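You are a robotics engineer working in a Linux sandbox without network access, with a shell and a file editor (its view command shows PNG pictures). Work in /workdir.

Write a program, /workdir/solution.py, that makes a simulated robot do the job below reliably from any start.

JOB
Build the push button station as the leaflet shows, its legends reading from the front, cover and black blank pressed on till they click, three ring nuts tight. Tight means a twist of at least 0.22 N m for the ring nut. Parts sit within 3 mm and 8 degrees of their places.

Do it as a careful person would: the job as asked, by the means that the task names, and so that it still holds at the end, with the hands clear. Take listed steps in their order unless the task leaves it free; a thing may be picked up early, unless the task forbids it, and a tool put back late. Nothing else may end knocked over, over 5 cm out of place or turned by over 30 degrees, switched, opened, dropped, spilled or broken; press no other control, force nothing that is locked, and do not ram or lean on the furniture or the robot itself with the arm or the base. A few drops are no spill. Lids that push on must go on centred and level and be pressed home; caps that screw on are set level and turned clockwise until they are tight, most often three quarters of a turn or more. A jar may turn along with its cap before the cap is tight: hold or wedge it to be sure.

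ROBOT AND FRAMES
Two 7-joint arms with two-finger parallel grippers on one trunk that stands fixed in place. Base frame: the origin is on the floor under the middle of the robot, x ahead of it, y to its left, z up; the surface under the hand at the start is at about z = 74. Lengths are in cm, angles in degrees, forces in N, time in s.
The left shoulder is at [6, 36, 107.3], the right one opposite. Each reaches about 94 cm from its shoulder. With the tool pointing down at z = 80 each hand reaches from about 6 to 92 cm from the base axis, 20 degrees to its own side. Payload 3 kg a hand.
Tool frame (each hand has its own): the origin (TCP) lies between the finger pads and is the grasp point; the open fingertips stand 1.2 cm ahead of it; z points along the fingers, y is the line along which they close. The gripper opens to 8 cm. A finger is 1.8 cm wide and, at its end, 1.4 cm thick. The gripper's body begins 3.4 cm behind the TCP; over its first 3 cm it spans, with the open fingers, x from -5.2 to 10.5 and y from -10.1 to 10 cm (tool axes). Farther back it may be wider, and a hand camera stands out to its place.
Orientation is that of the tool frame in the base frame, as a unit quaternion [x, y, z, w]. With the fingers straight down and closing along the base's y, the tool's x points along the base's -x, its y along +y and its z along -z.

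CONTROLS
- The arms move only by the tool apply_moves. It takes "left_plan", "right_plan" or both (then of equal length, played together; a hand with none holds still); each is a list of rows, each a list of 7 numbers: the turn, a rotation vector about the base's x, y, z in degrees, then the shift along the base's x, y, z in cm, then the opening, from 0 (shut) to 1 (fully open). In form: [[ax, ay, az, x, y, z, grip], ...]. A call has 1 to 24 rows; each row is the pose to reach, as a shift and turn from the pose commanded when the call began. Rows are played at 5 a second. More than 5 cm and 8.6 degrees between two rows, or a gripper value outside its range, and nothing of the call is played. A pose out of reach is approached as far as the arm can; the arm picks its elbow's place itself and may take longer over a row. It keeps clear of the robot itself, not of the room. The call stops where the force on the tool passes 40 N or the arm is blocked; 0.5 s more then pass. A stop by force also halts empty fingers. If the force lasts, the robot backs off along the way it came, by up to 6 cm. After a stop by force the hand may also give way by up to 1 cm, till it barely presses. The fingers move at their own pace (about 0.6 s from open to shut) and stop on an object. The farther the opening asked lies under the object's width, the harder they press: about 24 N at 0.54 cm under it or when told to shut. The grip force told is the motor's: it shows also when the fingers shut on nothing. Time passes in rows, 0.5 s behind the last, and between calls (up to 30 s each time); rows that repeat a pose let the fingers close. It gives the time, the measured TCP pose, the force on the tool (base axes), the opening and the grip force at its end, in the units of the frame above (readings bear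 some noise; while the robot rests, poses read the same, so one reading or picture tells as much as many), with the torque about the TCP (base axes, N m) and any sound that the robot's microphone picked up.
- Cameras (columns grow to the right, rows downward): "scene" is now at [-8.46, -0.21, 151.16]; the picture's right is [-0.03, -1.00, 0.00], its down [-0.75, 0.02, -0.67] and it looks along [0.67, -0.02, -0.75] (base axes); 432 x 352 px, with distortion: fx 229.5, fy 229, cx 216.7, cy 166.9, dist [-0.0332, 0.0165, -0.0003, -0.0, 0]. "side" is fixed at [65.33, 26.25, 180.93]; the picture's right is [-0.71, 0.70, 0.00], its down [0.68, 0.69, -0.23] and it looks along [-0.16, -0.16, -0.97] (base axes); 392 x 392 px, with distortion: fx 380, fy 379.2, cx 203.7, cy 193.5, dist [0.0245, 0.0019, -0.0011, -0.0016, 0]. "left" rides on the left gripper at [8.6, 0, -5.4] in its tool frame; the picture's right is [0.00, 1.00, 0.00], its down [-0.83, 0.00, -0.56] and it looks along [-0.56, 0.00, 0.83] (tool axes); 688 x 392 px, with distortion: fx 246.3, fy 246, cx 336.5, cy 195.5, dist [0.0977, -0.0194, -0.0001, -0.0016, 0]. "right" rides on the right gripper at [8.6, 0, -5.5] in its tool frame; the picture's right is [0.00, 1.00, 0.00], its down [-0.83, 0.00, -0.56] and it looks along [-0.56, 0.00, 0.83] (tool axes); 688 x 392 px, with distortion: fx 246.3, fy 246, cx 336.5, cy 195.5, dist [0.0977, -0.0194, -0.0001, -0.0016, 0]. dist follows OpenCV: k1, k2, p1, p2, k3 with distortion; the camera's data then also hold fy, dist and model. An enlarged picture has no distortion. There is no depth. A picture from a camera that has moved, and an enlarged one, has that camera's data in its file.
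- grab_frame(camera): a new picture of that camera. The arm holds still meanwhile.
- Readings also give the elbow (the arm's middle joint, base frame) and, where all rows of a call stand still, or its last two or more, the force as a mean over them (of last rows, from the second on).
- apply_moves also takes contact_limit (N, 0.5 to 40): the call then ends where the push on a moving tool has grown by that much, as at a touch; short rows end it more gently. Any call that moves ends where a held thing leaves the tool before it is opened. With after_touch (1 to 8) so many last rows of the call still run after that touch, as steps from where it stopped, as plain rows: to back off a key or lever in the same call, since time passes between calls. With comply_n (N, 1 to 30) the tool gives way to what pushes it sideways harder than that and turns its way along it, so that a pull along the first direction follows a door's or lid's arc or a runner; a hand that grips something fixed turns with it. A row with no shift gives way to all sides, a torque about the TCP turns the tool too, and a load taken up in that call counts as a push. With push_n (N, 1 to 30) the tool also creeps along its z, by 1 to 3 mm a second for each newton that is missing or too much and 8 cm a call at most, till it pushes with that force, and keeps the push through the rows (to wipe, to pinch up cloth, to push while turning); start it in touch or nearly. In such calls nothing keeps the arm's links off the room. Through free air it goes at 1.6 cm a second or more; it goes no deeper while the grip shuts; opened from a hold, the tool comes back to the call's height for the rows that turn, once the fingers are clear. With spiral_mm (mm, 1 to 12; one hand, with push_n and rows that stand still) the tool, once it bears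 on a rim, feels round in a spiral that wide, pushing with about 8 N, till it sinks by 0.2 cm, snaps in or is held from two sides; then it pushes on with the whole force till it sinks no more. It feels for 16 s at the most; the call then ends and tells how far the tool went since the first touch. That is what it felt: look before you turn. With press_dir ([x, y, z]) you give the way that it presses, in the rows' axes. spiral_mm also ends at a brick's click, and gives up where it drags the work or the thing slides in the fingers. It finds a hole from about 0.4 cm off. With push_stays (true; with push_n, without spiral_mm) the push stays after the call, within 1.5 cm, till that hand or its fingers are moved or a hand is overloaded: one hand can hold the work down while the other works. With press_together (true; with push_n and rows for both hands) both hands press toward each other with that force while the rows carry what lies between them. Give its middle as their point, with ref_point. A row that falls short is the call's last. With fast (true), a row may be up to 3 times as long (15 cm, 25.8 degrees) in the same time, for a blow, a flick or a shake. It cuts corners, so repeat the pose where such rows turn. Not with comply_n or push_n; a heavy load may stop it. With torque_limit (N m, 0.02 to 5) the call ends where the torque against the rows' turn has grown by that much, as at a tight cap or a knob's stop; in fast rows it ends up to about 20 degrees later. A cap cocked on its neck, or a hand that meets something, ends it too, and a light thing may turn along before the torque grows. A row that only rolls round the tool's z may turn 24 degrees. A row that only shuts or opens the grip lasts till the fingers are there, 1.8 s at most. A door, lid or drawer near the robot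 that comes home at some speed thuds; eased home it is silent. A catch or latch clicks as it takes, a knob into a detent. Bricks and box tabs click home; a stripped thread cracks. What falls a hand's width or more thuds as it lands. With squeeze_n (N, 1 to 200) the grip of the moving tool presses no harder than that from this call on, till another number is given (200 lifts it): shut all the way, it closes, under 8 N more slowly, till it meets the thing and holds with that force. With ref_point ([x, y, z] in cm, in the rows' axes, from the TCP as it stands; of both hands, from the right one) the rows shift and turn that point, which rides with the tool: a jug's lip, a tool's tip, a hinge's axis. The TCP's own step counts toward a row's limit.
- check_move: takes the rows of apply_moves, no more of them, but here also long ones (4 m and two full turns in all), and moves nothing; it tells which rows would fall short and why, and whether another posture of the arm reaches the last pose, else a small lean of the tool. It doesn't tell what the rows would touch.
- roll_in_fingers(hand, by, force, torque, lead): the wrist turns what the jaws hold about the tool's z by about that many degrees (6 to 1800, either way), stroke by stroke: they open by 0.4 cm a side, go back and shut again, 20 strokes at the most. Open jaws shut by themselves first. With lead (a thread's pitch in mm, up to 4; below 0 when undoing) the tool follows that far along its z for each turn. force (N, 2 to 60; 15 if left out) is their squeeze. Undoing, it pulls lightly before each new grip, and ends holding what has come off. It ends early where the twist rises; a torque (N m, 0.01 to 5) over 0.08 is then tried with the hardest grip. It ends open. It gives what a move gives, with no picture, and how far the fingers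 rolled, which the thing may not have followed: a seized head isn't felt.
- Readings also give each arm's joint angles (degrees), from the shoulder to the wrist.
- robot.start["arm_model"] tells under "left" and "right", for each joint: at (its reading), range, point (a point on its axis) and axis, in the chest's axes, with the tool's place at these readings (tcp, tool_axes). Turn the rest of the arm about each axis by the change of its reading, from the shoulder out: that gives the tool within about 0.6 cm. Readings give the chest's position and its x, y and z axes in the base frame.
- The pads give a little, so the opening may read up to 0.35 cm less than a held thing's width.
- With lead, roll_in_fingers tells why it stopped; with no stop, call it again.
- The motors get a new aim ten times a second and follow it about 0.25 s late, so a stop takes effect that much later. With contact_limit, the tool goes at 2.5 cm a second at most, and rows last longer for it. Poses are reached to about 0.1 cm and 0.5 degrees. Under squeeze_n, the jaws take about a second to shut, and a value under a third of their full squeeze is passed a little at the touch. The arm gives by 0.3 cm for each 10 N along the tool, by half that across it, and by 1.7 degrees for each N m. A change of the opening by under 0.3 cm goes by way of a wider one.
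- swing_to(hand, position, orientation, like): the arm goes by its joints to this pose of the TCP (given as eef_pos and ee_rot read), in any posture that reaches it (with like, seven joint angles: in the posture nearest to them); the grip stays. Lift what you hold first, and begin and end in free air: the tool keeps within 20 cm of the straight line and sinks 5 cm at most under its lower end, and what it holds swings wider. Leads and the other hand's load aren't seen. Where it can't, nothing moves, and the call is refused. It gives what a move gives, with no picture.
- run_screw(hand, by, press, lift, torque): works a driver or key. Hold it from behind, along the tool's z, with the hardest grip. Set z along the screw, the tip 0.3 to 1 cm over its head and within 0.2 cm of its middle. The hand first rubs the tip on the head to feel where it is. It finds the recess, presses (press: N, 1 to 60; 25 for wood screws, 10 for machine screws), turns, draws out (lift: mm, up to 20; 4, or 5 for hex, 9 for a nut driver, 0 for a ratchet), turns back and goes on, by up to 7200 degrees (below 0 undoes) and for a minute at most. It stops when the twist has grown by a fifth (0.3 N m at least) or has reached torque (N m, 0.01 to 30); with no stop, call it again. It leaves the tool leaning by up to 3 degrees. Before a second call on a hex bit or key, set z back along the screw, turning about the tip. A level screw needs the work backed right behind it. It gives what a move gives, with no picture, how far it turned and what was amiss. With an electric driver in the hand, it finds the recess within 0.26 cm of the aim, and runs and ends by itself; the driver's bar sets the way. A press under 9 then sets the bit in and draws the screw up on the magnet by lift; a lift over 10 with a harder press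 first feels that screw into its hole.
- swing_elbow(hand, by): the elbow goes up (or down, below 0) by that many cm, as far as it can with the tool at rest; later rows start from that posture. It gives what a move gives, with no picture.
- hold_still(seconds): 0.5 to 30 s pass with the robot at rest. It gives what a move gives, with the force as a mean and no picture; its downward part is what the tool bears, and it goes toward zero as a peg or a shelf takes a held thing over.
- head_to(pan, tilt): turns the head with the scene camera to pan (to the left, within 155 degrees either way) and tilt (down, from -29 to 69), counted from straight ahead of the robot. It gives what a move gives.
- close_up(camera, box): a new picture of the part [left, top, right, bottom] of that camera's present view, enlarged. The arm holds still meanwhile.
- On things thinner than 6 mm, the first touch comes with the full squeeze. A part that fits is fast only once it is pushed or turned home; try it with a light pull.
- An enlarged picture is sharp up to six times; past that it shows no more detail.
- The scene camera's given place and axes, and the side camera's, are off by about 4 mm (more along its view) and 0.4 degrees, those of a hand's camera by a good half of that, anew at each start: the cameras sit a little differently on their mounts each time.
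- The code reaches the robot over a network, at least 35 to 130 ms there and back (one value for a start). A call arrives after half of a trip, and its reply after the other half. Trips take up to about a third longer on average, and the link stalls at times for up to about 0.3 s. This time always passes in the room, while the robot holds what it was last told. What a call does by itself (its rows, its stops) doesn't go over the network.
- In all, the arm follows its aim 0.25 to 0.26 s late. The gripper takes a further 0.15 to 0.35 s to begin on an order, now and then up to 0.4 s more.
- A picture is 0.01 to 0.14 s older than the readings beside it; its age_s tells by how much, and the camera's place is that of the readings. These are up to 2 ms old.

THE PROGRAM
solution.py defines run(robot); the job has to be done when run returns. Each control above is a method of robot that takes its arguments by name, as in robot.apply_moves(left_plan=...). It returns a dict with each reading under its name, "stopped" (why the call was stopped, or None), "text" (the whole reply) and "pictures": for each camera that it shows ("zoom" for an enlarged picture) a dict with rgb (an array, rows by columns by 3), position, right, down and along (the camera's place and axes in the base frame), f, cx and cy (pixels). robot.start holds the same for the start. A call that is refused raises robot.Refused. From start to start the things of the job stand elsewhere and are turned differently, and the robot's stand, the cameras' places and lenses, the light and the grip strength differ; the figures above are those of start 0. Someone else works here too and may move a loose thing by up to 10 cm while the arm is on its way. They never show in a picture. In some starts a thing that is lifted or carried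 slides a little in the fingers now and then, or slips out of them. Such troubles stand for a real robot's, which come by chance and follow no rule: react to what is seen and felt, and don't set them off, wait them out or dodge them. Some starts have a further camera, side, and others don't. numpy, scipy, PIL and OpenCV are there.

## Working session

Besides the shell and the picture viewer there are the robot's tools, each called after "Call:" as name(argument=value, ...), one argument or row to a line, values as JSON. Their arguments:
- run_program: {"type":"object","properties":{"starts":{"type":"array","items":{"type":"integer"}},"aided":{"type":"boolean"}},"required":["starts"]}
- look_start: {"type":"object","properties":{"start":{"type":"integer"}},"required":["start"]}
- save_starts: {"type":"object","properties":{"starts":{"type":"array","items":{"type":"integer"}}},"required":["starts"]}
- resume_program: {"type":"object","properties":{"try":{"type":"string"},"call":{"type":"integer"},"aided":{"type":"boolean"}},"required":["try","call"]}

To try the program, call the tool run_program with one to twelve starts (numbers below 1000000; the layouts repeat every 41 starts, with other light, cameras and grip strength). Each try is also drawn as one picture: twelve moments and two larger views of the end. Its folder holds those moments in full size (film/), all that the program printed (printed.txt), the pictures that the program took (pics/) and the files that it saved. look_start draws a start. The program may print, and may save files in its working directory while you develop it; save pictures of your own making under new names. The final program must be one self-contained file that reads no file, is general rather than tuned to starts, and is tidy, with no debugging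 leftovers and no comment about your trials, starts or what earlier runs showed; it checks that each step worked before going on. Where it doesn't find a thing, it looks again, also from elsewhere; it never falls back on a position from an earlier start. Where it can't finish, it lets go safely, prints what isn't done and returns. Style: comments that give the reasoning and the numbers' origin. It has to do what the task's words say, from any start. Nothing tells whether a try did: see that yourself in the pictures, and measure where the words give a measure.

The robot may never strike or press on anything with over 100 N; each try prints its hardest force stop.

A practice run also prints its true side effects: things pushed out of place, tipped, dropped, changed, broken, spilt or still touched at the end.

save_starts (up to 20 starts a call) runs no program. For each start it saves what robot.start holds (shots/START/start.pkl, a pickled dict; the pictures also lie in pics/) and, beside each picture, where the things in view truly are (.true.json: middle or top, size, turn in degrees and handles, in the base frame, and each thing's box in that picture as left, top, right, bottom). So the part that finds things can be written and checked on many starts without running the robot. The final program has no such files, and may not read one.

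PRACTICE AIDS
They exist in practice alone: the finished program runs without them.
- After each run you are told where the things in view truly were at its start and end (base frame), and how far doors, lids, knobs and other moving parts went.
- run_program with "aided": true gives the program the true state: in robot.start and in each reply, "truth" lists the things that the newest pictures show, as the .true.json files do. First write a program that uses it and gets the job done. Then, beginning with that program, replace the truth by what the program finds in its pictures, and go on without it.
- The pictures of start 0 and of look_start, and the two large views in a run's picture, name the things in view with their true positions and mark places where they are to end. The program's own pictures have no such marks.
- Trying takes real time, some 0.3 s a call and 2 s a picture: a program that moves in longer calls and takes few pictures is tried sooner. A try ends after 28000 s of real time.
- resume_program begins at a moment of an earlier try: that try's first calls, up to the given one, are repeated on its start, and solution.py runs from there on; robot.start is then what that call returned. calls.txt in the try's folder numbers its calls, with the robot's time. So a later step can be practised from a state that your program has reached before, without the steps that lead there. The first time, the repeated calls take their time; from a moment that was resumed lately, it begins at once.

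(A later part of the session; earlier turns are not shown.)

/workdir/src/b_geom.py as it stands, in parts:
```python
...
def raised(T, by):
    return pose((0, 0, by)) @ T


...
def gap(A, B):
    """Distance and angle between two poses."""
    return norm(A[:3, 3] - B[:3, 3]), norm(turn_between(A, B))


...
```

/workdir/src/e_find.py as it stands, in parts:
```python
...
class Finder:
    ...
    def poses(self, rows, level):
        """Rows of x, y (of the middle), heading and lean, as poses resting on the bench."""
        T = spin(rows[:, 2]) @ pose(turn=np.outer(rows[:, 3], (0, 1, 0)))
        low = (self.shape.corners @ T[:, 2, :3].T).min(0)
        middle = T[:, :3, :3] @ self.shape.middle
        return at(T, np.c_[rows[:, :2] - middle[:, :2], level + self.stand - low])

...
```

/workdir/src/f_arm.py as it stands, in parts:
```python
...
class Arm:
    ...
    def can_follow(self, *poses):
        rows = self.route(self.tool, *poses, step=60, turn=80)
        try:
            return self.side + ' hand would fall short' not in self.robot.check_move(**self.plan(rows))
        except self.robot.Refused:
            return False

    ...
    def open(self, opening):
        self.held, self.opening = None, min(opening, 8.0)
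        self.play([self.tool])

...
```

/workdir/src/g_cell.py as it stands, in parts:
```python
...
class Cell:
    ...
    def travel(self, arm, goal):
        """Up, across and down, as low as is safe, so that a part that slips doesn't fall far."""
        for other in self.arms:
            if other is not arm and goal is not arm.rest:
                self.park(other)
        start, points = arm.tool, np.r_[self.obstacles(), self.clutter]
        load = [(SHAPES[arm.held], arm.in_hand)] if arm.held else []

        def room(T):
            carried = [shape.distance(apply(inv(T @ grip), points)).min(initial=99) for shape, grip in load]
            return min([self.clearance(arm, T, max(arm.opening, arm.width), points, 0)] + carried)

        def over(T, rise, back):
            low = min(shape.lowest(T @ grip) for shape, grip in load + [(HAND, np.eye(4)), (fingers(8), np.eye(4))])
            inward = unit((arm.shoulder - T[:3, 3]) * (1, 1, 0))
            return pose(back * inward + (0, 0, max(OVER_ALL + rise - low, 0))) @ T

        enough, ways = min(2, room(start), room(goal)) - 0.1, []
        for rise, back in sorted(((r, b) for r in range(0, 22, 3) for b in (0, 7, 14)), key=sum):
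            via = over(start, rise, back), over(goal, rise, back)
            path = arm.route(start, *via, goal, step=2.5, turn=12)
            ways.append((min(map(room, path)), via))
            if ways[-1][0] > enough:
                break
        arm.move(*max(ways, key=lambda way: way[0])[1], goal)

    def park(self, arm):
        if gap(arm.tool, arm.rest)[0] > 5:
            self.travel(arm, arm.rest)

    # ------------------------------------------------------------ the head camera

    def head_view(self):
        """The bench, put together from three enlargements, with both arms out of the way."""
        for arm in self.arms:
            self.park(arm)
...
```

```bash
                found = sight(shape, view, self.things() if 'box' in self.places else [], tries=7)
                if found and found[0][0] > 0.6 * SEEN:
                    self.places[name] = found[0][1]
        self.vacant = ndimage.binary_erosion(ndimage.gaussian_filter(view.plan(view.paints['board'], BOARD), 1) > 0.5,
                                             iterations=3)
        # A column over the bench may be filled as far up as the picture shows no bench behind it.
        filled = (1 - view.paints['ground']) * (1 - view.paints['metal']) * (1 - view.paints['white']) > 0.5
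        filled &= ~ndimage.binary_dilation(view.covered(self.things()), iterations=6)
        filled = cv2.morphologyEx(filled.astype(np.uint8), cv2.MORPH_CLOSE, np.ones((5, 5)))
        filled = cv2.morphologyEx(filled, cv2.MORPH_OPEN, np.ones((21, 21))) * view.bench
        levels = np.arange(TABLE + 1, TABLE + 16, 2)
        columns = np.cumprod([view.plan(filled, z) > 0.5 for z in levels], axis=0)[:, ::4, ::4]
        level, i, j = np.nonzero(columns)
        self.clutter = np.c_[PLAN[::4, ::4][i, j], levels[level]]

    # ------------------------------------------------------------ the hand cameras

    def go_and_face(self, arms, point, distance, yaw=0, lean=0):
        """Aims a hand camera at the point, from as near to this yaw and lean as can be; gives the arm."""
        yaws, leans = np.reshape(np.meshgrid(range(-180, 180, 20), (-30, -15, 0, 15, 30)), (2, -1))
        turned = spin(yaws) @ pose(turn=np.outer(leans, (0, 1, 0))) @ DOWN
        wish = abs(wrapped(yaws - yaw)) / 20 + abs(leans - lean) / 6
        options, points = [], self.obstacles()
        for rank, arm in enumerate(arms):
            poses = at(turned, point - turned[:, :3, :3] @ apply(arm.mount, (0, 0, distance)))
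            options += [(cost + 4 * rank, arm, T) for cost, T in zip(wish + arm.effort(poses), poses) if cost < np.inf]
        options = [(cost + self.crowding(arm, backed(T, -1), 8, points), arm, T) for cost, arm, T in cheapest(options, 30)]
        for _, arm, T in cheapest(options, 8):
            if arm.can_follow(T):
                self.travel(arm, T)
                return arm
        raise Setback(f'no hand can look at {np.round(point)}')

    def handiest(self, *points):
        """The arms, that one first which best reaches all these points."""
        poses = pose(np.array(points) + (0, 0, 4))
        return sorted(self.arms, key=lambda arm: abs(norm(arm.wrist(poses @ DOWN) - arm.shoulder, axis=1) - 44).max()
                      + 3 * (gap(arm.tool, arm.rest)[0] < 5))

    def locate(self, name, arms=None):
        """Finds a thing with a hand camera: around its last place, else after a new survey."""
        shape = station_shape(self.built) if name == 'box' else SHAPES[name]
        for yaw in (0, 70, -70):
            if name not in self.places:
                self.survey()
            if name in self.places:
                point = apply(self.places[name], shape.middle)
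                goal = self.places.get('box', self.places[name]) @ SEATS.get(name, np.eye(4))
                arm = self.go_and_face(arms or self.handiest(point, goal[:3, 3]), point, 19 + shape.radius / 2, yaw)
                view = arm.picture()
                others = self.things(name, *self.built * (name == 'box'))
                view.blockers = view.hand + others
                found = sight(shape, view, view.blockers, point, 14)
                found.sort(key=lambda f: norm(apply(f[1], shape.middle) - point) / 50 - f[0])
                if found and found[0][0] > SEEN:
                    self.places[name] = found[0][1]
                    return arm, view
                del self.places[name]
        raise Setback(f'the {name} is not to be seen')

    def calibrate(self, arm):
        """Finds how the camera sits on its mount: the box has to be at one place in all views."""
        views = [self.locate('box', [arm])[1]]
        box = self.places['box']
        for yaw, lean in ((-80, 0), (0, 30), (80, 0)):
            self.go_and_face([arm], apply(box, BOX.middle), 20, yaw, lean)
            views.append(arm.picture(apply(box, BOX.corners)))
            views[-1].blockers = views[-1].hand + self.things('box')

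        def places(x, view):
            return nudged(box, (x[0], x[1], 0, 0, 0, x[2])), view.given @ pose(x[3:6], x[6:])

        # The mount's spread is the one that the robot's description gives.
        x, quality = align(BOX, views, places, (0.3, 0.3, 0.5, 0.25, 0.25, 0.45, 0.3, 0.3, 0.3))
        if quality < 2 * SEEN:
            raise Setback(f'the views of the {arm.side} camera disagree')
        self.places['box'], arm.correction = places(x, views[0])[0], pose(x[3:6], x[6:])

    def see_station(self, view, *blockers):
        """Measures the station anew, as it slides at a touch; false if it is not about where it was."""
        shape = station_shape(self.built)
        view.blockers = view.hand + list(blockers) + self.things('box', *self.built)
        T, quality = measure(shape, self.places['box'], [view], (0.25, 0.25, 0.03, 0.01, 0.01, 1.5))
        if quality > 1.5 * SEEN:
            self.places['box'] = at(T, (*T[:2, 3], BOARD))
        return quality > 1.5 * SEEN


def cheapest(options, count):
    return sorted((option for option in options if option[0] < np.inf), key=lambda option: option[0])[:count]
E
cat > src/h_job.py <<'E'

# ---------------------------------------------------------------- the job

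Plan = namedtuple('Plan', 'arm grasp goal turn')        # turn: in the seat; None for a stop on the way

LEAD = 0.15         # of the barrel's thread, per turn
TIGHT = 0.32        # 0.22 is asked for; at about 0.47 the nut forces the fingers open


class Job(Cell):
    def __init__(self, robot):
        super().__init__(robot)
        self.missed = []            # tool poses at which a grasp has failed

    def prepare(self):
        self.survey()
        surveyed = self.places.get('box')
        for arm in self.arms:
            self.persist(self.calibrate, arm)
        if surveyed is not None and gap(surveyed, self.places['box'])[0] < 3:
            self.head_error = (surveyed - self.places['box'])[:3, 3] * (1, 1, 0)
            self.clutter -= self.head_error
            for name in self.places.keys() - {'box'}:
                self.places[name] = pose(-self.head_error) @ self.places[name]

    def persist(self, step, subject, tries=6):
        for left in reversed(range(tries)):
            try:
                return step(subject)
            except Setback as setback:
                print('Setback:', setback)
                self.free_hands()
                if not left:
                    raise

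    def free_hands(self):
        """Takes a held part back to where it lay, and draws the hands back."""
        for arm in self.arms:
            try:
                if arm.held:
                    self.put_down(arm, self.places[arm.held])
            except Dropped:
                pass
            if arm.held:
                self.places[arm.held] = at(np.eye(4), (*arm.tool[:2, 3], BOARD))
            if arm.opening < arm.width or arm.held:
                arm.open(arm.width + 1)
            if fingers(8).lowest(arm.tool) < OVER_ALL:
                arm.follow(arm.route(arm.tool, raised(backed(arm.tool, 3), 3), step=1), contact_limit=15)

    def fit(self, name):
        """Brings a part to its seat, by way of the board if no one grasp suits both places."""
        for _ in range(3):
            looker, view = self.locate(name)
            plan = self.choose(name, looker)
            self.pick(name, plan, view)
            if plan.turn is not None:
                self.insert(name, plan)
                return self.check(name, plan.arm)
            self.put_down(plan.arm, plan.goal)
        raise Setback(f'the {name} gets no nearer to its seat')

    # ------------------------------------------------------------ planning

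    def choose(self, name, looker):
        """The arm, grasp and goal that cost least and that the robot says it can reach."""
        shape, T = SHAPES[name], self.places[name]
        how, (holds, prices) = HANDLING[shape.kind], grasps(shape.kind)
        points, floor = self.obstacles(name), min(shape.lowest(T), BOARD)
        picks = {}
        for arm in self.arms:
            picks[arm] = prices + np.maximum(arm.effort(T @ holds), arm.effort(backed(T @ holds, 5))) + (arm is not looker)
            for k in np.flatnonzero(picks[arm] < np.inf):
                picks[arm][k] += self.crowding(arm, T @ holds[k], how.width + 1.2, points, floor)
                picks[arm][k] += 5 * sum(np.less(gap(T @ holds[k], miss), (1.5, 10)).all() for miss in self.missed)

        def best(goals, costs, height):
            options = []
            for arm in self.arms:
                usable = np.flatnonzero(picks[arm] < np.inf)
                total = picks[arm][usable, None] + costs[usable] + arm.effort(raised(goals @ holds[usable, None], 3))
                options += [(total[k, j], arm, usable[k], j) for k, j in np.argwhere(total < np.inf)]
            options = [(cost + self.crowding(arm, raised(goals[j] @ holds[k], height), how.width + 1, points), arm, k, j)
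                       for cost, arm, k, j in cheapest(options, 1500 if len(goals) > how.turns else 100)]
            for _, arm, k, j in cheapest(options, 15):
                pick, place = T @ holds[k], goals[j] @ holds[k]
                if arm.can_follow(raised(pick, 7), pick, raised(pick, 7), raised(place, how.hover), place):
                    return arm, holds[k], goals[j], j
            return None

        # At the seat the grasp is nearly straight, and the camera best looks across the box.
        turns = spin(np.arange(how.turns) * 360 / how.turns)
        seats = self.seat(name) @ turns
        at_seat = np.where(tilt(holds @ DOWN) < 31, 0, np.inf)[:, None] + 1.5 * abs((turns @ holds[:, None])[..., 1, 0])
        if found := best(seats, at_seat, how.stop + 0.3):
            return Plan(*found[:3], turns[found[3]])
        stops, costs = self.stops(name, points)
        onward = [(arm.effort(stops @ holds[:, None]).T + prices + (at_seat + arm.effort(seats @ holds[:, None])).min(1))
                  .min(1) for arm in self.arms]
        if len(stops) and (found := best(stops, np.tile(costs + np.min(onward, axis=0), (len(holds), 1)), 0.3)):
            return Plan(*found[:3], None)
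        del self.places[name]
        raise Setback(f'found no way to take the {name}')

    def stops(self, name, points):
        """Poses on the bare board in which the part can be set down, and a price for each."""
        shape = SHAPES[name]
        spots = PLAN[::6, ::6][self.vacant[::6, ::6]]
        poses = (pose(np.c_[spots, np.full(len(spots), BOARD)])[:, None] @ spin(np.arange(0, 360, 30))).reshape(-1, 4, 4)
        foot = apply(poses, shape.points[::len(shape.points) // 40 + 1])
        room = spatial.cKDTree(points[:, :2]).query(foot[..., :2])[0].min(1)
        costs = norm(poses[:, :2, 3] - self.places[name][:2, 3], axis=1) / 20 + np.maximum(6 - room, 0)
        poses, costs = (a[on_plan(self.vacant, foot).all(1) & (room > 2.5)] for a in (poses, costs))
        poses, costs = (a[np.argsort(costs)[:300]] for a in (poses, costs))
        if shape.kind == 'operator':
            # Let go at 10 degrees it falls onto its foot: it tips over only at about 30.
            tips = pose(turn=[(0, 0, 0), (10, 0, 0), (-10, 0, 0), (0, 10, 0), (0, -10, 0)])
            poses, costs = (poses[:, None] @ tips).reshape(-1, 4, 4), np.add.outer(costs, (0, 2, 2, 2, 2)).ravel()
        return pose(np.outer(BOARD - shape.lowest(poses), (0, 0, 1))) @ poses, costs

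    # ------------------------------------------------------------ taking and putting down

    def pick(self, name, plan, first_view):
        arm, shape, T = plan.arm, SHAPES[name], self.places[name]
        width = HANDLING[shape.kind].width
        arm.opening = width + 1.2
        self.travel(arm, backed(T @ plan.grasp, 6.5))
        view = arm.picture(apply(T, shape.corners))
        view.blockers = view.hand + self.things(name)
        if measure(shape, T, [view], (0.3, 0.3, 0.3, 3, 3, 4))[1] < SEEN:
            raise Setback(f'the {name} is no longer where it was')
        level = upright(T) if tilt(T) < 12 else T
        T, _ = best_fit(shape, T, [first_view, view], (level, (0.3, 0.3, 0.3, 0.01, 0.01, 4)), (0.3, 0.3, 0.3, 4, 4, 4))
        self.places[name], tool = T, T @ plan.grasp
        self.missed.append(tool)
        arm.move(backed(tool, 3.5))
        if arm.feel(tool, 0.4, 4) > 0.25:
            raise Setback(f'a finger met something on the way to the {name}')
        arm.settle(tool, 0.08)
        arm.shut()
        if not -0.4 < arm.width - width < 0.25:
            raise Setback(f'the fingers shut to {arm.width:.1f} cm on the {name}')
        arm.held, arm.in_hand = name, inv(plan.grasp)
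        self.missed.pop()
        arm.move(raised(arm.tool, 3), step=1)

    def see_held(self, arm, view):
        """Measures the part in the fingers. It can slide along the pads and turn about their axis."""
        shape, T = SHAPES[arm.held], view.tool @ arm.in_hand
        view.blockers = view.hand + self.things()
        turn = 2.5 if shape.kind == 'operator' else 0.5         # a round barrel has no flats to line it up
        T, quality = best_fit(shape, T, [view], (T, (0.15, 0.04, 0.1, 0.3, 0.5, turn)), (0.5, 0.05, 0.4, 1, 8, turn), view.tool)
        if quality < SEEN:
            raise Setback(f'the {arm.held} has slipped in the fingers')
        arm.in_hand = inv(view.tool) @ T
        return shape, T

    def put_down(self, arm, goal):
        name = arm.held
        self.travel(arm, raised(goal @ inv(arm.in_hand), 3))
        arm.feel(raised(goal @ inv(arm.in_hand), -1.2), 0.25, 3)
        T = arm.tool @ arm.in_hand
        self.places[name] = upright(T) if tilt(T) < 20 else T
        self.let_go(arm, 0.6)

    def let_go(self, arm, by):
        arm.open(arm.width + 0.1 + 2 * by)
        arm.follow(arm.route(arm.tool, backed(arm.tool, 3.5), step=0.7))
        arm.move(backed(arm.tool, 3))

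    # ------------------------------------------------------------ fitting

    def aim(self, name, plan):
        """The tool's pose with the part in its seat. Both are measured in one picture, so its errors cancel."""
        arm, kind = plan.arm, SHAPES[name].kind
        # The cover would hide the box, so it is looked at from beside it.
        offset = pose((-7 * (kind == 'cover'), 0, HANDLING[kind].hover))
        for _ in range(4):
            hover = self.seat(name) @ offset @ plan.turn @ inv(arm.in_hand)
            self.travel(arm, hover)
            view = arm.picture()
            held = self.see_held(arm, view)
            if not self.see_station(view, held):
                self.locate('box', [arm])
            elif gap(hover, self.seat(name) @ offset @ plan.turn @ inv(arm.in_hand))[0] < 1:
                break
        else:
            raise Setback('the station is not to be seen from over it')
        seat = self.seat(name)
        if kind in ('plate', 'nut'):
            # An operator has 0.13 cm of play, twice that of the part that goes over its barrel.
            operator = name.replace(kind, 'operator')
            view.blockers = view.hand + [held] + self.things(operator)
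            T, quality = measure(SHAPES[operator], self.seat(operator), [view], (0.08, 0.08, 0.02, 0.3, 0.3, 0.01))
            if quality > SEEN:
                seat = pose((apply(T, (0, 0, 5.8)) - self.seat(operator)[:3, 3]) * (1, 1, 0)) @ seat
        return seat @ plan.turn @ inv(arm.in_hand)

    def lower(self, arm, goal, how):
        """Feels the part down into its close fit, with a spiral if it catches on the rim."""
        arm.move(at(goal, (*goal[:2, 3], arm.tool[2, 3])))
        if arm.feel(raised(goal, how.entry + 0.3), 0.4, 4) > 0.3:
            return False
        arm.settle(raised(goal, how.entry + 0.3), 0.03)
        bottom = raised(goal, how.stop - 0.15)
        arm.feel(bottom, 0.12, 4)
        if arm.tool[2, 3] - bottom[2, 3] > 0.55:
            arm.play([arm.tool] * 2, push_n=6, spiral_mm=2, press_dir=[0, 0, -1])
        return arm.tool[2, 3] - bottom[2, 3] < 0.55

    def insert(self, name, plan):
        arm, kind = plan.arm, SHAPES[name].kind
        how = HANDLING[kind]
        for _ in range(3):
            goal = self.aim(name, plan)
            if self.lower(arm, goal, how):
                break
            arm.move(raised(arm.tool, how.entry + 1.5), step=0.8)
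        else:
            raise Setback(f'the {name} does not go in')
        self.places[name] = goal @ arm.in_hand
        if kind in ('cover', 'blank'):
            arm.heard.clear()
            arm.play([arm.tool] * 10, push_n=22)
        if kind == 'nut':
            self.screw(arm)
        self.let_go(arm, 0.35)

    def screw(self, arm):
        """Turns the nut down in strokes, taking it anew by other flats, and then tightens it."""
        name, nut, turned = arm.held, upright(arm.tool @ arm.in_hand), 0
        seated = self.seat(name)[2, 3]

        def wound(T, angle):
            """T turned clockwise about the barrel, and lowered by the thread's lead."""
            sink = min(LEAD * angle / 360, max(nut[2, 3] - seated, 0))
            return raised(nut @ spin(-angle) @ inv(nut) @ T, -sink)

        while True:
            start, stroke = arm.tool, min(arm.roll(arm.tool) + 145, 225)
            idle = arm.twist
            ran = stroke < 20 or arm.play([wound(start, a) for a in np.linspace(0, stroke, int(stroke / 10) + 2)[1:]],
                                          torque_limit=0.1)
            angle = arm.roll(start) - arm.roll(arm.tool)
            nut, turned = wound(nut, angle), turned + angle
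            if not ran:
                break
            if turned > 2000:
                raise Setback(f'the {name} does not take the thread')
            # Back by whole flats of 45 degrees; the fingers open past the corners.
            back = 45 * min((145 - arm.roll(arm.tool)) // 45, 5)
            grip = at(spin(yaw_and_lean(arm.tool)[0]) @ DOWN, nut[:3, 3] + (0, 0, 1.38))
            arm.open(4.8)
            arm.play([grip @ spin(-a) for a in np.linspace(0, back, 12)] + [grip @ spin(-back)])
            arm.settle(grip @ spin(-back), 0.06)
            arm.shut()
            arm.held, arm.in_hand = name, inv(arm.tool) @ nut
        for _ in range(12):
            if arm.twist - idle > TIGHT:
                return
            arm.play([wound(arm.tool, 3)] * 3)
        raise Setback(f'the {name} does not get tight')

    def check(self, name, arm):
        """Looks whether the part sits in its seat."""
        shape = SHAPES[name]
        view = arm.picture()
        if not self.see_station(view):
            raise Setback('the station is not where it was')
        view.blockers = view.hand + self.things(name)
        seat = self.seat(name)
        start = at(upright(self.places[name]), seat[:3, 3])
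        T, quality = best_fit(shape, start, [view], (start, (0.1, 0.1, 0.05, 0.5, 0.5, 20 if shape is NUT else 3)),
                              (0.2, 0.2, 0.6, 6, 6, 20 if shape is NUT else 5))
        self.places[name] = T
        if quality < SEEN or gap(T, seat)[0] > 0.28 or tilt(T) > 5:
            raise Setback(f'the {name} does not sit in its seat')
        del self.places[name]
        self.built += (name,)


def run(robot):
    job = Job(robot)
    try:
        job.prepare()
        for name in SEATS:
            job.persist(job.fit, name)
    except (Setback, robot.Refused) as reason:
        print('Gave up:', reason)
    for arm in job.arms:
        job.park(arm)
    missing = [name for name in SEATS if name not in job.built]
    print('Not done: ' + ', '.join(missing) if missing else 'The station is built.')
E
sed -i 's/^from scipy import ndimage$/from scipy import ndimage, spatial/' src/a_head.py
cat > src/z_dev.py <<'E'

# ================================================================ development harness (not in the final file)
import pickle as _pk, time as _tm, sys as _sys, traceback as _tb, os as _os
np.set_printoptions(precision=2, suppress=True, linewidth=200)
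_LOG = None; _S = dict(calls=0, t=0, views=0, truth=[], t0=0, fits=0)
def _log(*a): print(f"[{_S['calls']} {_S['t']:.0f}s]", *a, file=_LOG, flush=True)
def _p(T): return f"{T[:3,3]} h{heading(T):.1f} t{tilt(T):.1f}"
def _tp(T): y, l = yaw_and_lean(T); return f"{T[:3,3]} y{y:.1f} l{norm(l):.1f}"
class _Robot:
    def __init__(s, r): s._r = r; s.start = r.start; s.Refused = r.Refused
    def __getattr__(s, n):
        f = getattr(s._r, n)
        def g(**k):
            _S['calls'] += 1
            try: r = f(**k)
            except s.Refused as e:
                _log('REFUSED', n, str(e)[:300]); raise
            _S['t'] = r.get('t', _S['t'])
            if r.get('truth'): _S['truth'] = r['truth']
            if n == 'check_move' and 'every row' not in r['text']: _log('  check', r['text'][:200])
            if n == 'apply_moves':
                h = 'left' if 'left_plan' in k else 'right'
                o = {a: b for a, b in k.items() if not a.endswith('_plan')}
                T = pose(r[h + '_eef_pos'], Rotation.from_quat(r[h + '_ee_rot']).as_rotvec(degrees=True))
                ex = {a: b for a, b in r.items() if not a.startswith(('left', 'right', 'chest', 'head', 'stopped')) and a not in ('t', 'text', 'pictures', 'truth')}
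                who = [f.name for f in _tb.extract_stack()[-6:-1] if f.name not in ('play', 'follow', '<genexpr>', 'w', 'g')][-2:]
                _log(' ', '.'.join(who), h[0], len(k[h + '_plan']), o or '', _tp(T), 'F', r[h + '_wrist_force'], 'Tz', r[h + '_ft_torque'][2], 'w', r[h + '_gripper_width'],
                     ('STOP ' + r['stopped'][:110]) if r['stopped'] else '', str(ex)[:200] if ex else '')
            return r
        return g
_view_init = View.__init__
def _vi(self, picture, correction=np.eye(4)):
    _view_init(self, picture, correction); _S['views'] += 1; self.n = _S['views']; self.picture = picture; self.truth = _S['truth']
View.__init__ = _vi
def _name(shape):
    return next((n for n, s in SHAPES.items() if s is shape), 'station')
def _true(shape, T):
    c = apply(T, shape.middle); key = {'nut': 'ring nut', 'blank': 'blank', 'box': 'station box', 'cover': 'station cover'}.get(shape.kind, _name(shape).split()[0] + (' b' if shape.kind == 'operator' else ' l'))
    ts = [t for t in _S['truth'] if key in t['name'] and 'centre' in t]
    if not ts: return ''
    t = min(ts, key=lambda t: norm(np.array(t['centre']) - c))
    if shape.kind == 'box': c = apply(T, (0, 1, shape.middle[2]))
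    return f"err {c - t['centre']} true y{t.get('yaw')} t{t.get('tilt')}"
def _save(view):
    if not getattr(view, 'saved', 0):
        view.saved = 1; cv2.imwrite(f'v{view.n:03d}.png', view.rgb[..., ::-1])
def _dump(what, shape, views, **k):
    _S['fits'] += 1
    for v in views: _save(v)
    def ref(s): return ('fingers', round(-2 * s.prisms[1].outline[:, 1].max(), 1)) if s.kind == 'hand' else _name(s)
    rec = dict(k, what=what, i=_S['fits'], shape=_name(shape), built=_JOB.built, views=[dict(n=v.n, pic={a: b for a, b in v.picture.items() if a != 'rgb'}, camera=v.camera, tool=getattr(v, 'tool', None), blockers=[(ref(s), T) for s, T in v.blockers]) for v in views])
    if 'known' in rec: rec['known'] = [(ref(s), T) for s, T in rec['known']]
    _pk.dump(rec, _REC); _REC.flush()
    return _S['fits']
_measure, _sight, _align = measure, sight, align
def measure(shape, T, views, spread, axes=np.eye(4)):
    R, q = _measure(shape, T, views, spread, axes)
    if not _S.get('quiet'):
        i = _dump('measure', shape, views, T=T, spread=spread, axes=axes, R=R, q=q)
        d = inv(axes)[:3, :3]
        _log(f"  fit#{i} {_tb.extract_stack()[-2].name} {_name(shape)} v{[v.n for v in views]} q{q:.2f} d{d @ (apply(R, shape.middle) - apply(T, shape.middle))} r{d @ turn_between(T, R)} -> {_p(R)}", _true(shape, R))
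    return R, q
def sight(shape, view, known=(), near=None, within=None, tries=5):
    _S['quiet'] = 1; f = _sight(shape, view, known, near, within, tries); _S['quiet'] = 0
    i = _dump('sight', shape, [view], known=list(known), near=near, within=within, found=f, R=f[0][1] if f else None)
    _log(f"  sight#{i} {_name(shape)} v{view.n}", [round(float(s), 2) for s, _ in f], (_p(f[0][1]) + ' ' + _true(shape, f[0][1])) if f else '')
    return f
def align(shape, views, places, spread, **k):
    x, q = _align(shape, views, places, spread, **k)
    if len(spread) > 6:
        for v in views: _save(v)
        _log('  calib', [v.n for v in views], x, f'q{q:.2f}')
    return x, q
def _wrap(cls, n):
    f = getattr(cls, n)
    def w(self, *a, **k):
        _log(n.upper(), *[x if isinstance(x, str) else x.side if isinstance(x, Arm) else '' for x in a], f"(wall {_tm.time() - _S['t0']:.0f})")
        if n == 'fit':
            _pk.dump(dict(places=self.places, built=self.built, clutter=self.clutter, vacant=self.vacant, head_error=self.head_error, arms=[(a_.correction, a_.opening, a_.mount, {**a_.lens, 'rgb': a_.lens['rgb'][..., :0]}) for a_ in self.arms]), open(f"state{_S['calls']}.pkl", 'wb'))
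        try: r = f(self, *a, **k)
        except Setback as e:
            if not getattr(e, 'logged', 0): e.logged = 1; _log('SETBACK', type(e).__name__, e)
            raise
        if n == 'choose': _log('  plan', r.arm.side, 'pick', _tp(self.places[a[0]] @ r.grasp), 'place', _tp(r.goal @ r.grasp), 'FINAL' if r.turn is not None else 'STOPOVER')
        return r
    setattr(cls, n, w)
for _n in ('survey', 'calibrate', 'fit', 'locate', 'choose', 'pick', 'insert', 'put_down', 'screw', 'check', 'free_hands'): _wrap(Job, _n)
_job_init = Job.__init__
def _ji(self, robot):
    global _JOB
    _job_init(self, robot); _JOB = self
    if RESUME:
        st = _pk.loads(RESUME)
        for a_, (a_.correction, a_.opening, a_.mount, a_.lens) in zip(self.arms, st.pop('arms')): pass
        self.__dict__.update(st); self.prepare = lambda: None
    fit = self.fit
    def fit2(name):
        if name in self.built: return
        if UNTIL and list(SEATS).index(name) >= UNTIL: raise KeyboardInterrupt
        return fit(name)
    self.fit = fit2
Job.__init__ = _ji
_run = run
def run(robot):
    global _LOG, _REC
    _LOG = open('log.txt', 'w'); _REC = open('fits.pkl', 'wb'); _S['t0'] = _tm.time()
    if RESUME:
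        robot.start.setdefault('pictures', {}); robot.start.update({k: v for k, v in _pk.loads(START).items() if k not in robot.start})
        robot.start['pictures'] = _pk.loads(START)['pictures']
    try: _run(_Robot(robot))
    except KeyboardInterrupt: print('stopped as asked')
    except Exception: _log(_tb.format_exc()); print(_tb.format_exc()[-600:])
    _log('END', f"wall {_tm.time() - _S['t0']:.0f}"); print('t', _S['t'], 'wall', round(_tm.time() - _S['t0']))
E
cat > build.py <<'E'
"""build.py [final] | [until=N] [resume=path]"""
import sys,glob,pickle
a=dict(x.split('=') if '=' in x else (x,1) for x in sys.argv[1:])
src='\n'.join(open(f).read().rstrip('\n')+'\n' for f in sorted(glob.glob('/workdir/src/[a-y]_*.py')))
if 'final' not in a:
    res=st=None
    if 'resume' in a:
        res=open(a['resume'],'rb').read()
        s=pickle.load(open('/workdir/shots/0/start.pkl','rb'))
        st=pickle.dumps(dict(arm_model=s['arm_model'],pictures={k:{**v,'rgb':v['rgb'][...,:0]} for k,v in s['pictures'].items()}))
    src+=f"\nUNTIL={int(a.get('until',0))}\nRESUME={res!r}\nSTART={st!r}\n"+open('/workdir/src/z_dev.py').read()
open('/workdir/solution.py','w').write(src)
compile(src,'solution.py','exec'); print(len(src.splitlines()),'lines')
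E
cat > dev.py <<'E'
import sys,pickle,cv2,numpy as np,time,glob
sys.path.insert(0,'/workdir')
from mont import mont
src='\n'.join(open(f).read() for f in sorted(glob.glob('/workdir/src/[a-y]_*.py')))
exec(compile(src,'sol','exec'),globals())
np.set_printoptions(precision=3,suppress=True,linewidth=170)
def draw(view,items,scale=1):
    im=cv2.resize(view.rgb[...,::-1].copy(),None,fx=scale,fy=scale,interpolation=cv2.INTER_CUBIC)
    for sh,T in items:
        for u in (view.project(apply(T,visible_edges(sh,T,view)[:,:3]))+.5)*scale-.5:
            cv2.circle(im,(int(round(u[0]*16)),int(round(u[1]*16))),12,(255,0,255),-1,cv2.LINE_AA,4)
    return im
def rundir(r): return r if r.startswith('/') else sorted(glob.glob(f'/workdir/runs/{r}*'))[0] if not __import__('os').path.isdir(f'/workdir/runs/{r}') else f'/workdir/runs/{r}'
def load(r): return pickle.load(open(f'/workdir/runs/{r}/log.pkl','rb'))
def shape_of(n,built=()):
    return fingers(n[1]) if isinstance(n,tuple) else station_shape(built) if n=='station' else SHAPES[n]
def fits(r):
    out={}; f=open(rundir(r)+'/fits.pkl','rb')
    while True:
        try: x=pickle.load(f); x['run']=r; out[x['i']]=x
        except EOFError: return out
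def views_of(x):
    vs=[]
    for d in x['views']:
        v=View(dict(d['pic'],rgb=cv2.imread(f"{rundir(x['run'])}/v{d['n']:03d}.png")[...,::-1].copy())); v.camera=d['camera']; v.tool=d['tool']; v.n=d['n']
        v.blockers=[(shape_of(n,x['built']),T) for n,T in d['blockers']]; vs.append(v)
    return vs
def survey_of(L):
    wide=dict(L[0][1]); wide.pop('dist',None)
    return View(stitched(wide,[l[1] for l in L if l[0]=='tile']))
PAL=dict(board=(90,130,90),wood=(90,130,160),red=(0,0,255),green=(0,255,0),gold=(0,220,255),blue=(255,80,0),black=(0,0,0),white=(255,255,255),metal=(255,0,255))
def classes(v):
    m=np.stack([v.paints[k]*(.9 if k=='metal' else 1) for k in PAL]+[np.full(v.rgb.shape[:2],.4)])
    return np.array(list(PAL.values())+[(255,255,0)],np.uint8)[m.argmax(0)]
E
cat > show.py <<'E'
"""show.py run fit#... : overlays -> tmp/m.png"""
from dev import *
F=fits(sys.argv[1]); ims=[]; lab=[]
for i in sys.argv[2:]:
    x=F[int(i)]; sh=shape_of(x['shape'],x['built'])
    for v in views_of(x):
        ims.append(draw(v,[(sh,x['R'])] if x['R'] is not None else [])); lab.append(f"#{i} v{v.n} {x['shape']} q{x.get('q',0):.2f}")
cv2.imwrite('tmp/m.png',mont(ims,2 if len(ims)>1 else 1,688 if ims[0].shape[1]<1000 else None,lab))
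E
python3 build.py until=1; ./py -c "
from dev import *
t=time.time(); G,p=grasps('operator'); print(G.shape,p[:3]); print([ (n,len(s.points)) for n,s in SHAPES.items()]); s=station_shape(tuple(SEATS)); print(len(s.edges),time.time()-t)"
```

```text
1451 lines
(132, 4, 4) [0.  0.5 0.5]
[('leaflet', 1394), ('box', 656), ('white operator', 648), ('green operator', 648), ('red operator', 648), ('cover', 721), ('white plate', 486), ('green plate', 486), ('red plate', 486), ('white nut', 411), ('green nut', 411), ('red nut', 411), ('blank', 332)]
5024 0.015141487121582031
```

Call:
run_program(
  starts=[2],
  aided=true,
)

```text
start 2: the program ran to its end; ended at 50 s after 75 calls; force stops 0; side effects: none; picture: runs/015_start2/film.png
truly, at the start (base frame, cm): white button operator middle [34.0, -9.3, 78.3], turned 158.0 degrees; white legend plate middle [39.0, -33.0, 75.9], turned -90.0 degrees; green button operator middle [37.5, 14.3, 78.3], turned 52.0 degrees; green legend plate middle [39.0, -40.0, 75.9], turned -90.0 degrees; red button operator middle [54.6, 25.1, 78.3], turned -167.0 degrees; red legend plate middle [39.0, -26.0, 75.9], turned -90.0 degrees; station cover middle [59.8, -8.0, 76.5], turned -90.0 degrees; ring nut middle [50.0, -27.5, 75.4], turned -90.0 degrees; ring nut middle [55.0, -33.7, 75.4], turned -90.0 degrees; ring nut middle [48.7, -41.1, 75.4], turned -166.0 degrees; black hole blank middle [58.7, 12.4, 75.7], turned -7.0 degrees; station box middle [48.0, -7.0, 76.8], turned -90.0 degrees; green kit board middle [49.0, -8.0, 75.0], turned -90.0 degrees; leaflet middle [85.4, -11.4, 87.3], turned -84.0 degrees; blue work shirt middle [61.7, -57.7, 78.4]
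truly, at the end (base frame, cm): white button operator middle [34.0, -9.3, 78.3], turned 158.0 degrees; white legend plate middle [39.0, -33.0, 75.9], turned -90.0 degrees; green button operator middle [37.5, 14.3, 78.3], turned 52.0 degrees; green legend plate middle [39.0, -40.0, 75.9], turned -90.0 degrees; red button operator middle [54.6, 25.1, 78.3], turned -167.0 degrees; red legend plate middle [39.0, -26.0, 75.9], turned -90.0 degrees; station cover middle [59.8, -8.0, 76.5], turned -90.0 degrees; ring nut middle [50.0, -27.5, 75.4], turned -90.0 degrees; ring nut middle [55.0, -33.7, 75.4], turned -90.0 degrees; ring nut middle [48.7, -41.1, 75.4], turned -166.0 degrees; black hole blank middle [58.7, 12.4, 75.7], turned -7.0 degrees; blue work shirt middle [61.7, -57.7, 78.4]
Setback: no hand can look at [48. -7. 77.]
Setback: no hand can look at [48. -7. 77.]
Setback: no hand can look at [48. -7. 77.]
Setback: no hand can look at [48. -7. 77.]
Setback: no hand can look at [48. -7. 77.]
Setback: no hand can look at [48. -7. 77.]
Gave up: no hand can look at [48. -7. 77.]
Not done: white operator, green operator, red operator, cover, white plate, green plate, red plate, white nut, green nut, red nut, blank
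t 49.6 wall 62
```

```bash
cd /workdir; ls runs/015_start2 | head -30; head -40 runs/015_start2/log.txt | cut -c1-220
```

```text
calls.txt
film
film.png
fits.pkl
log.txt
pics
printed.txt
solution.py
v004.png
v005.png
v006.png
v007.png
v008.png
[0 0s] SURVEY (wall 0)
[1 3s]   travel.move l 13  [ 28.96  62.93 105.36] y0.0 l0.0 F [-0.1, -0.6, -0.9] Tz 0.0 w 8.02  
[2 6s]   travel.move r 13  [ 28.93 -63.08 105.32] y0.1 l0.0 F [0.5, -0.3, 0.7] Tz 0.02 w 7.98  
[8 9s]   sight#1 leaflet v4 [0.7, 0.13] [ 82.07 -11.51  87.23] h5.5 t62.0 
[8 9s]   sight#2 box v4 [0.53] [47.07 -7.73 74.95] h-0.2 t0.0 
[8 9s]   sight#3 cover v4 [0.78, 0.08] [59.75 -7.59 74.57] h-0.0 t0.9 err [-0.03  0.4  -0.96] true y-90.0 t0
[8 9s]   sight#4 white operator v4 [0.33, 0.18] [34.18 -8.81 73.85] h-20.3 t1.4 err [ 0.1   0.46 -1.05] true y158.0 t0
[8 9s]   sight#5 green operator v4 [0.54] [37.23 14.67 74.83] h50.0 t1.6 err [-0.36  0.32 -0.07] true y52.0 t0
[8 9s]   sight#6 red operator v4 [0.57] [54.16 25.29 74.86] h-167.8 t2.5 err [-0.57  0.13 -0.04] true y-167.0 t0
[8 9s]   sight#7 white plate v4 [0.79, 0.1, 0.09, 0.09, 0.07] [ 38.47 -32.25  75.53] h-0.1 t0.4 err [-0.53  0.74 -0.23] true y-90.0 t0
[8 9s]   sight#8 green plate v4 [0.61] [ 38.4  -39.1   75.58] h-0.5 t0.7 err [-0.6   0.9  -0.18] true y-90.0 t0
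[8 9s]   sight#9 red plate v4 [0.66] [ 38.51 -25.29  75.52] h-0.5 t0.5 err [-0.49  0.71 -0.24] true y-90.0 t0
[8 9s]   sight#10 white nut v4 [0.6, 0.58, 0.47, 0.19] [ 53.88 -32.75  74.85] h-48.4 t0.4 err [-1.12  0.95 -0.05] true y-90.0 t0
[8 9s]   sight#11 white nut v4 [0.58, 0.47, 0.32] [ 49.03 -26.64  74.84] h86.9 t0.3 err [-0.97  0.86 -0.06] true y-90.0 t0
[8 9s]   sight#12 white nut v4 [0.47, 0.31] [ 47.63 -39.94  74.97] h17.3 t0.5 err [-1.07  1.16  0.07] true y-166.0 t0
[8 9s]   sight#13 blank v4 [0.72, 0.17] [57.79 12.62 74.88] h-69.6 t0.1 err [-0.91  0.22  0.04] true y-7.0 t0
[8 9s] CALIBRATE left (wall 19)
[8 9s] LOCATE box  (wall 19)
[10 25s]   travel.move l 18  [40.86 -6.76 93.01] y0.0 l0.0 F [-0.4, 0.2, -0.8] Tz 0.01 w 8.02  
[11 25s]   sight#14 box v5 [0.42] [47.88 -8.02 74.95] h0.1 t0.0 err [-0.13 -0.02  0.02] true y-90.0 t0
[13 29s]   travel.move l 12  [47.25 -4.4  87.61] y-79.9 l0.2 F [-0.4, 0.0, -1.0] Tz -0.02 w 8.02  
[16 33s]   travel.move l 16  [51.05 -7.   87.67] y-0.1 l30.1 F [-0.1, -0.2, -0.4] Tz 0.02 w 8.02  
[19 36s]   travel.move l 11  [45.78 -8.9  87.63] y39.8 l0.5 F [0.0, -0.1, 0.4] Tz 0.01 w 8.02  
[20 36s]   calib [5, 6, 7, 8] [ 0.14  0.03 -0.05 -0.08  0.13  0.14  0.02  0.23  0.03] q0.69
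[20 36s] CALIBRATE right (wall 36)
[20 36s] LOCATE box  (wall 36)
[21 36s]   check right hand would fall short: row 1 (row 1: the arm would meet the other arm; short by 13.5 cm and 0.0 degrees; no clear posture reaches the last pose from here)
[22 36s]   check right hand would fall short: row 1 (row 1: the arm would meet the other arm; short by 12.9 cm and 4.0 degrees; no clear posture reaches the last pose from here)
[23 36s]   check right hand would fall short: row 1 (row 1: the arm would meet the other arm; short by 10.2 cm and 8.0 degrees; no clear posture reaches the last pose from here)
[24 36s]   check right hand would fall short: row 2 (row 2: the arm would meet the other arm; short by 17.3 cm and 5.0 degrees; no clear posture reaches the last pose from here)
[25 36s]   check right hand would fall short: row 1 (row 1: the arm would meet the other arm; short by 6.0 cm and 6.0 degrees; no clear posture reaches the last pose from here; it does with the tool turned by [29.0, 8
[26 36s]   check right hand would fall short: row 1 (row 1: the arm would meet the other arm; short by 5.8 cm and 8.0 degrees; no clear posture reaches the last pose from here)
[27 36s]   check right hand would fall short: row 2 (row 2: the arm would meet the other arm; short by 20.3 cm and 13.0 degrees; no clear posture reaches the last pose from here)
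[28 36s]   check right hand would fall short: row 1 (row 1: the arm would meet the other arm; short by 17.6 cm and 5.0 degrees; no clear posture reaches the last pose from here)
[28 36s] SETBACK Setback no hand can look at [48. -7. 77.]
[28 36s] FREE_HANDS (wall 39)
[29 38s]   free_hands.open l 1  [45.78 -8.9  87.62] y39.8 l0.5 F [0.0, -0.6, 0.0] Tz 0.0 w 8.02  
[29 38s] CALIBRATE right (wall 40)
[29 38s] LOCATE box  (wall 40)
[30 38s]   check right hand would fall short: row 1 (row 1: the arm would meet the other arm; short by 13.5 cm and 0.0 degrees; no clear posture reaches the last pose from here)
```

```bash
cd /workdir; python3 - <<'E'
p='/workdir/src/g_cell.py'; s=open(p).read()
s=s.replace('''        for other in self.arms:
            if other is not arm and goal is not arm.rest:
                self.park(other)
        start, points''','''        start, points''')
s=s.replace('''    def park(self, arm):
        if gap(arm.tool, arm.rest)[0] > 5:
            self.travel(arm, arm.rest)
''','''    def park(self, arm):
        if gap(arm.tool, arm.rest)[0] > 5:
            self.travel(arm, arm.rest)

    def reaches(self, arm, *poses):
        """Whether the arm can go through these poses. Only one arm is over the bench at a time."""
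        self.park(self.arms[arm is self.arms[0]])
        return arm.can_follow(*poses)
''')
s=s.replace("if arm.can_follow(T):","if self.reaches(arm, T):")
open(p,'w').write(s)
p='/workdir/src/h_job.py'; s=open(p).read()
s=s.replace("if arm.can_follow(raised(pick, 7)","if self.reaches(arm, raised(pick, 7)")
s=s.replace("if arm.opening < arm.width or arm.held:\n                arm.open(arm.width + 1)","if not arm.opening:\n                arm.open(arm.width + 1)")
open(p,'w').write(s)
E
python3 build.py
```

```text
1453 lines
```

Call:
run_program(
  starts=[2],
  aided=true,
)

```text
start 2: the program ran to its end; ended at 243 s after 152 calls; force stops 0; side effects: none; picture: runs/016_start2/film.png
truly, at the start (base frame, cm): white button operator middle [34.0, -9.3, 78.3], turned 158.0 degrees; white legend plate middle [39.0, -33.0, 75.9], turned -90.0 degrees; green button operator middle [37.5, 14.3, 78.3], turned 52.0 degrees; green legend plate middle [39.0, -40.0, 75.9], turned -90.0 degrees; red button operator middle [54.6, 25.1, 78.3], turned -167.0 degrees; red legend plate middle [39.0, -26.0, 75.9], turned -90.0 degrees; station cover middle [59.8, -8.0, 76.5], turned -90.0 degrees; ring nut middle [50.0, -27.5, 75.4], turned -90.0 degrees; ring nut middle [55.0, -33.7, 75.4], turned -90.0 degrees; ring nut middle [48.7, -41.1, 75.4], turned -166.0 degrees; black hole blank middle [58.7, 12.4, 75.7], turned -7.0 degrees; station box middle [48.0, -7.0, 76.8], turned -90.0 degrees; green kit board middle [49.0, -8.0, 75.0], turned -90.0 degrees; leaflet middle [85.4, -11.4, 87.3], turned -84.0 degrees; blue work shirt middle [61.7, -57.7, 78.4]
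truly, at the end (base frame, cm): white button operator middle [47.5, 1.7, 78.9], turned -90.0 degrees; white legend plate middle [39.0, -33.0, 75.9], turned -90.0 degrees; green button operator middle [47.6, -4.8, 78.9], turned -1.0 degrees; green legend plate middle [39.0, -40.0, 75.9], turned -90.0 degrees; red button operator middle [46.0, 17.9, 78.3], turned -34.0 degrees; red legend plate middle [39.0, -26.0, 75.9], turned -90.0 degrees; station cover middle [59.8, -8.0, 76.5], turned -90.0 degrees; ring nut middle [50.0, -27.5, 75.4], turned -90.0 degrees; ring nut middle [55.0, -33.7, 75.4], turned -90.0 degrees; ring nut middle [48.7, -41.1, 75.4], turned -166.0 degrees; black hole blank middle [58.7, 12.4, 75.7], turned -7.0 degrees; station box middle [48.0, -7.0, 76.8], turned -90.0 degrees; green kit board middle [49.0, -8.0, 75.0], turned -90.0 degrees
Setback: the green operator slipped out of the fingers
Setback: the red operator slipped out of the fingers
Gave up: row 1 steps farther than a row can; nothing moved
 try: _run(_Robot(robot))
         ~~~~^^^^^^^^^^^^^^^
  File "solution.py", line 1334, in run
    job.park(arm)
    ~~~~~~~~^^^^^
  File "solution.py", line 917, in park
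    self.travel(arm, arm.rest)
    ~~~~~~~~~~~^^^^^^^^^^^^^^^
  File "solution.py", line 913, in travel
    arm.move(*max(ways, key=lambda way: way[0])[1], goal)
    ~~~~~~~~^^^^^^^^^^^^^^^^^^^^^^^^^^^^^^^^^^^^^^^^^^^^^
  File "solution.py", line 798, in move
    raise Blocked(f'the {self.side} arm stopped {distance:.1f} cm and {angle:.0f} degrees short')
<run_path>.Blocked: the right arm stopped 39.0 cm and 73 degrees short

t 243.3 wall 206
```

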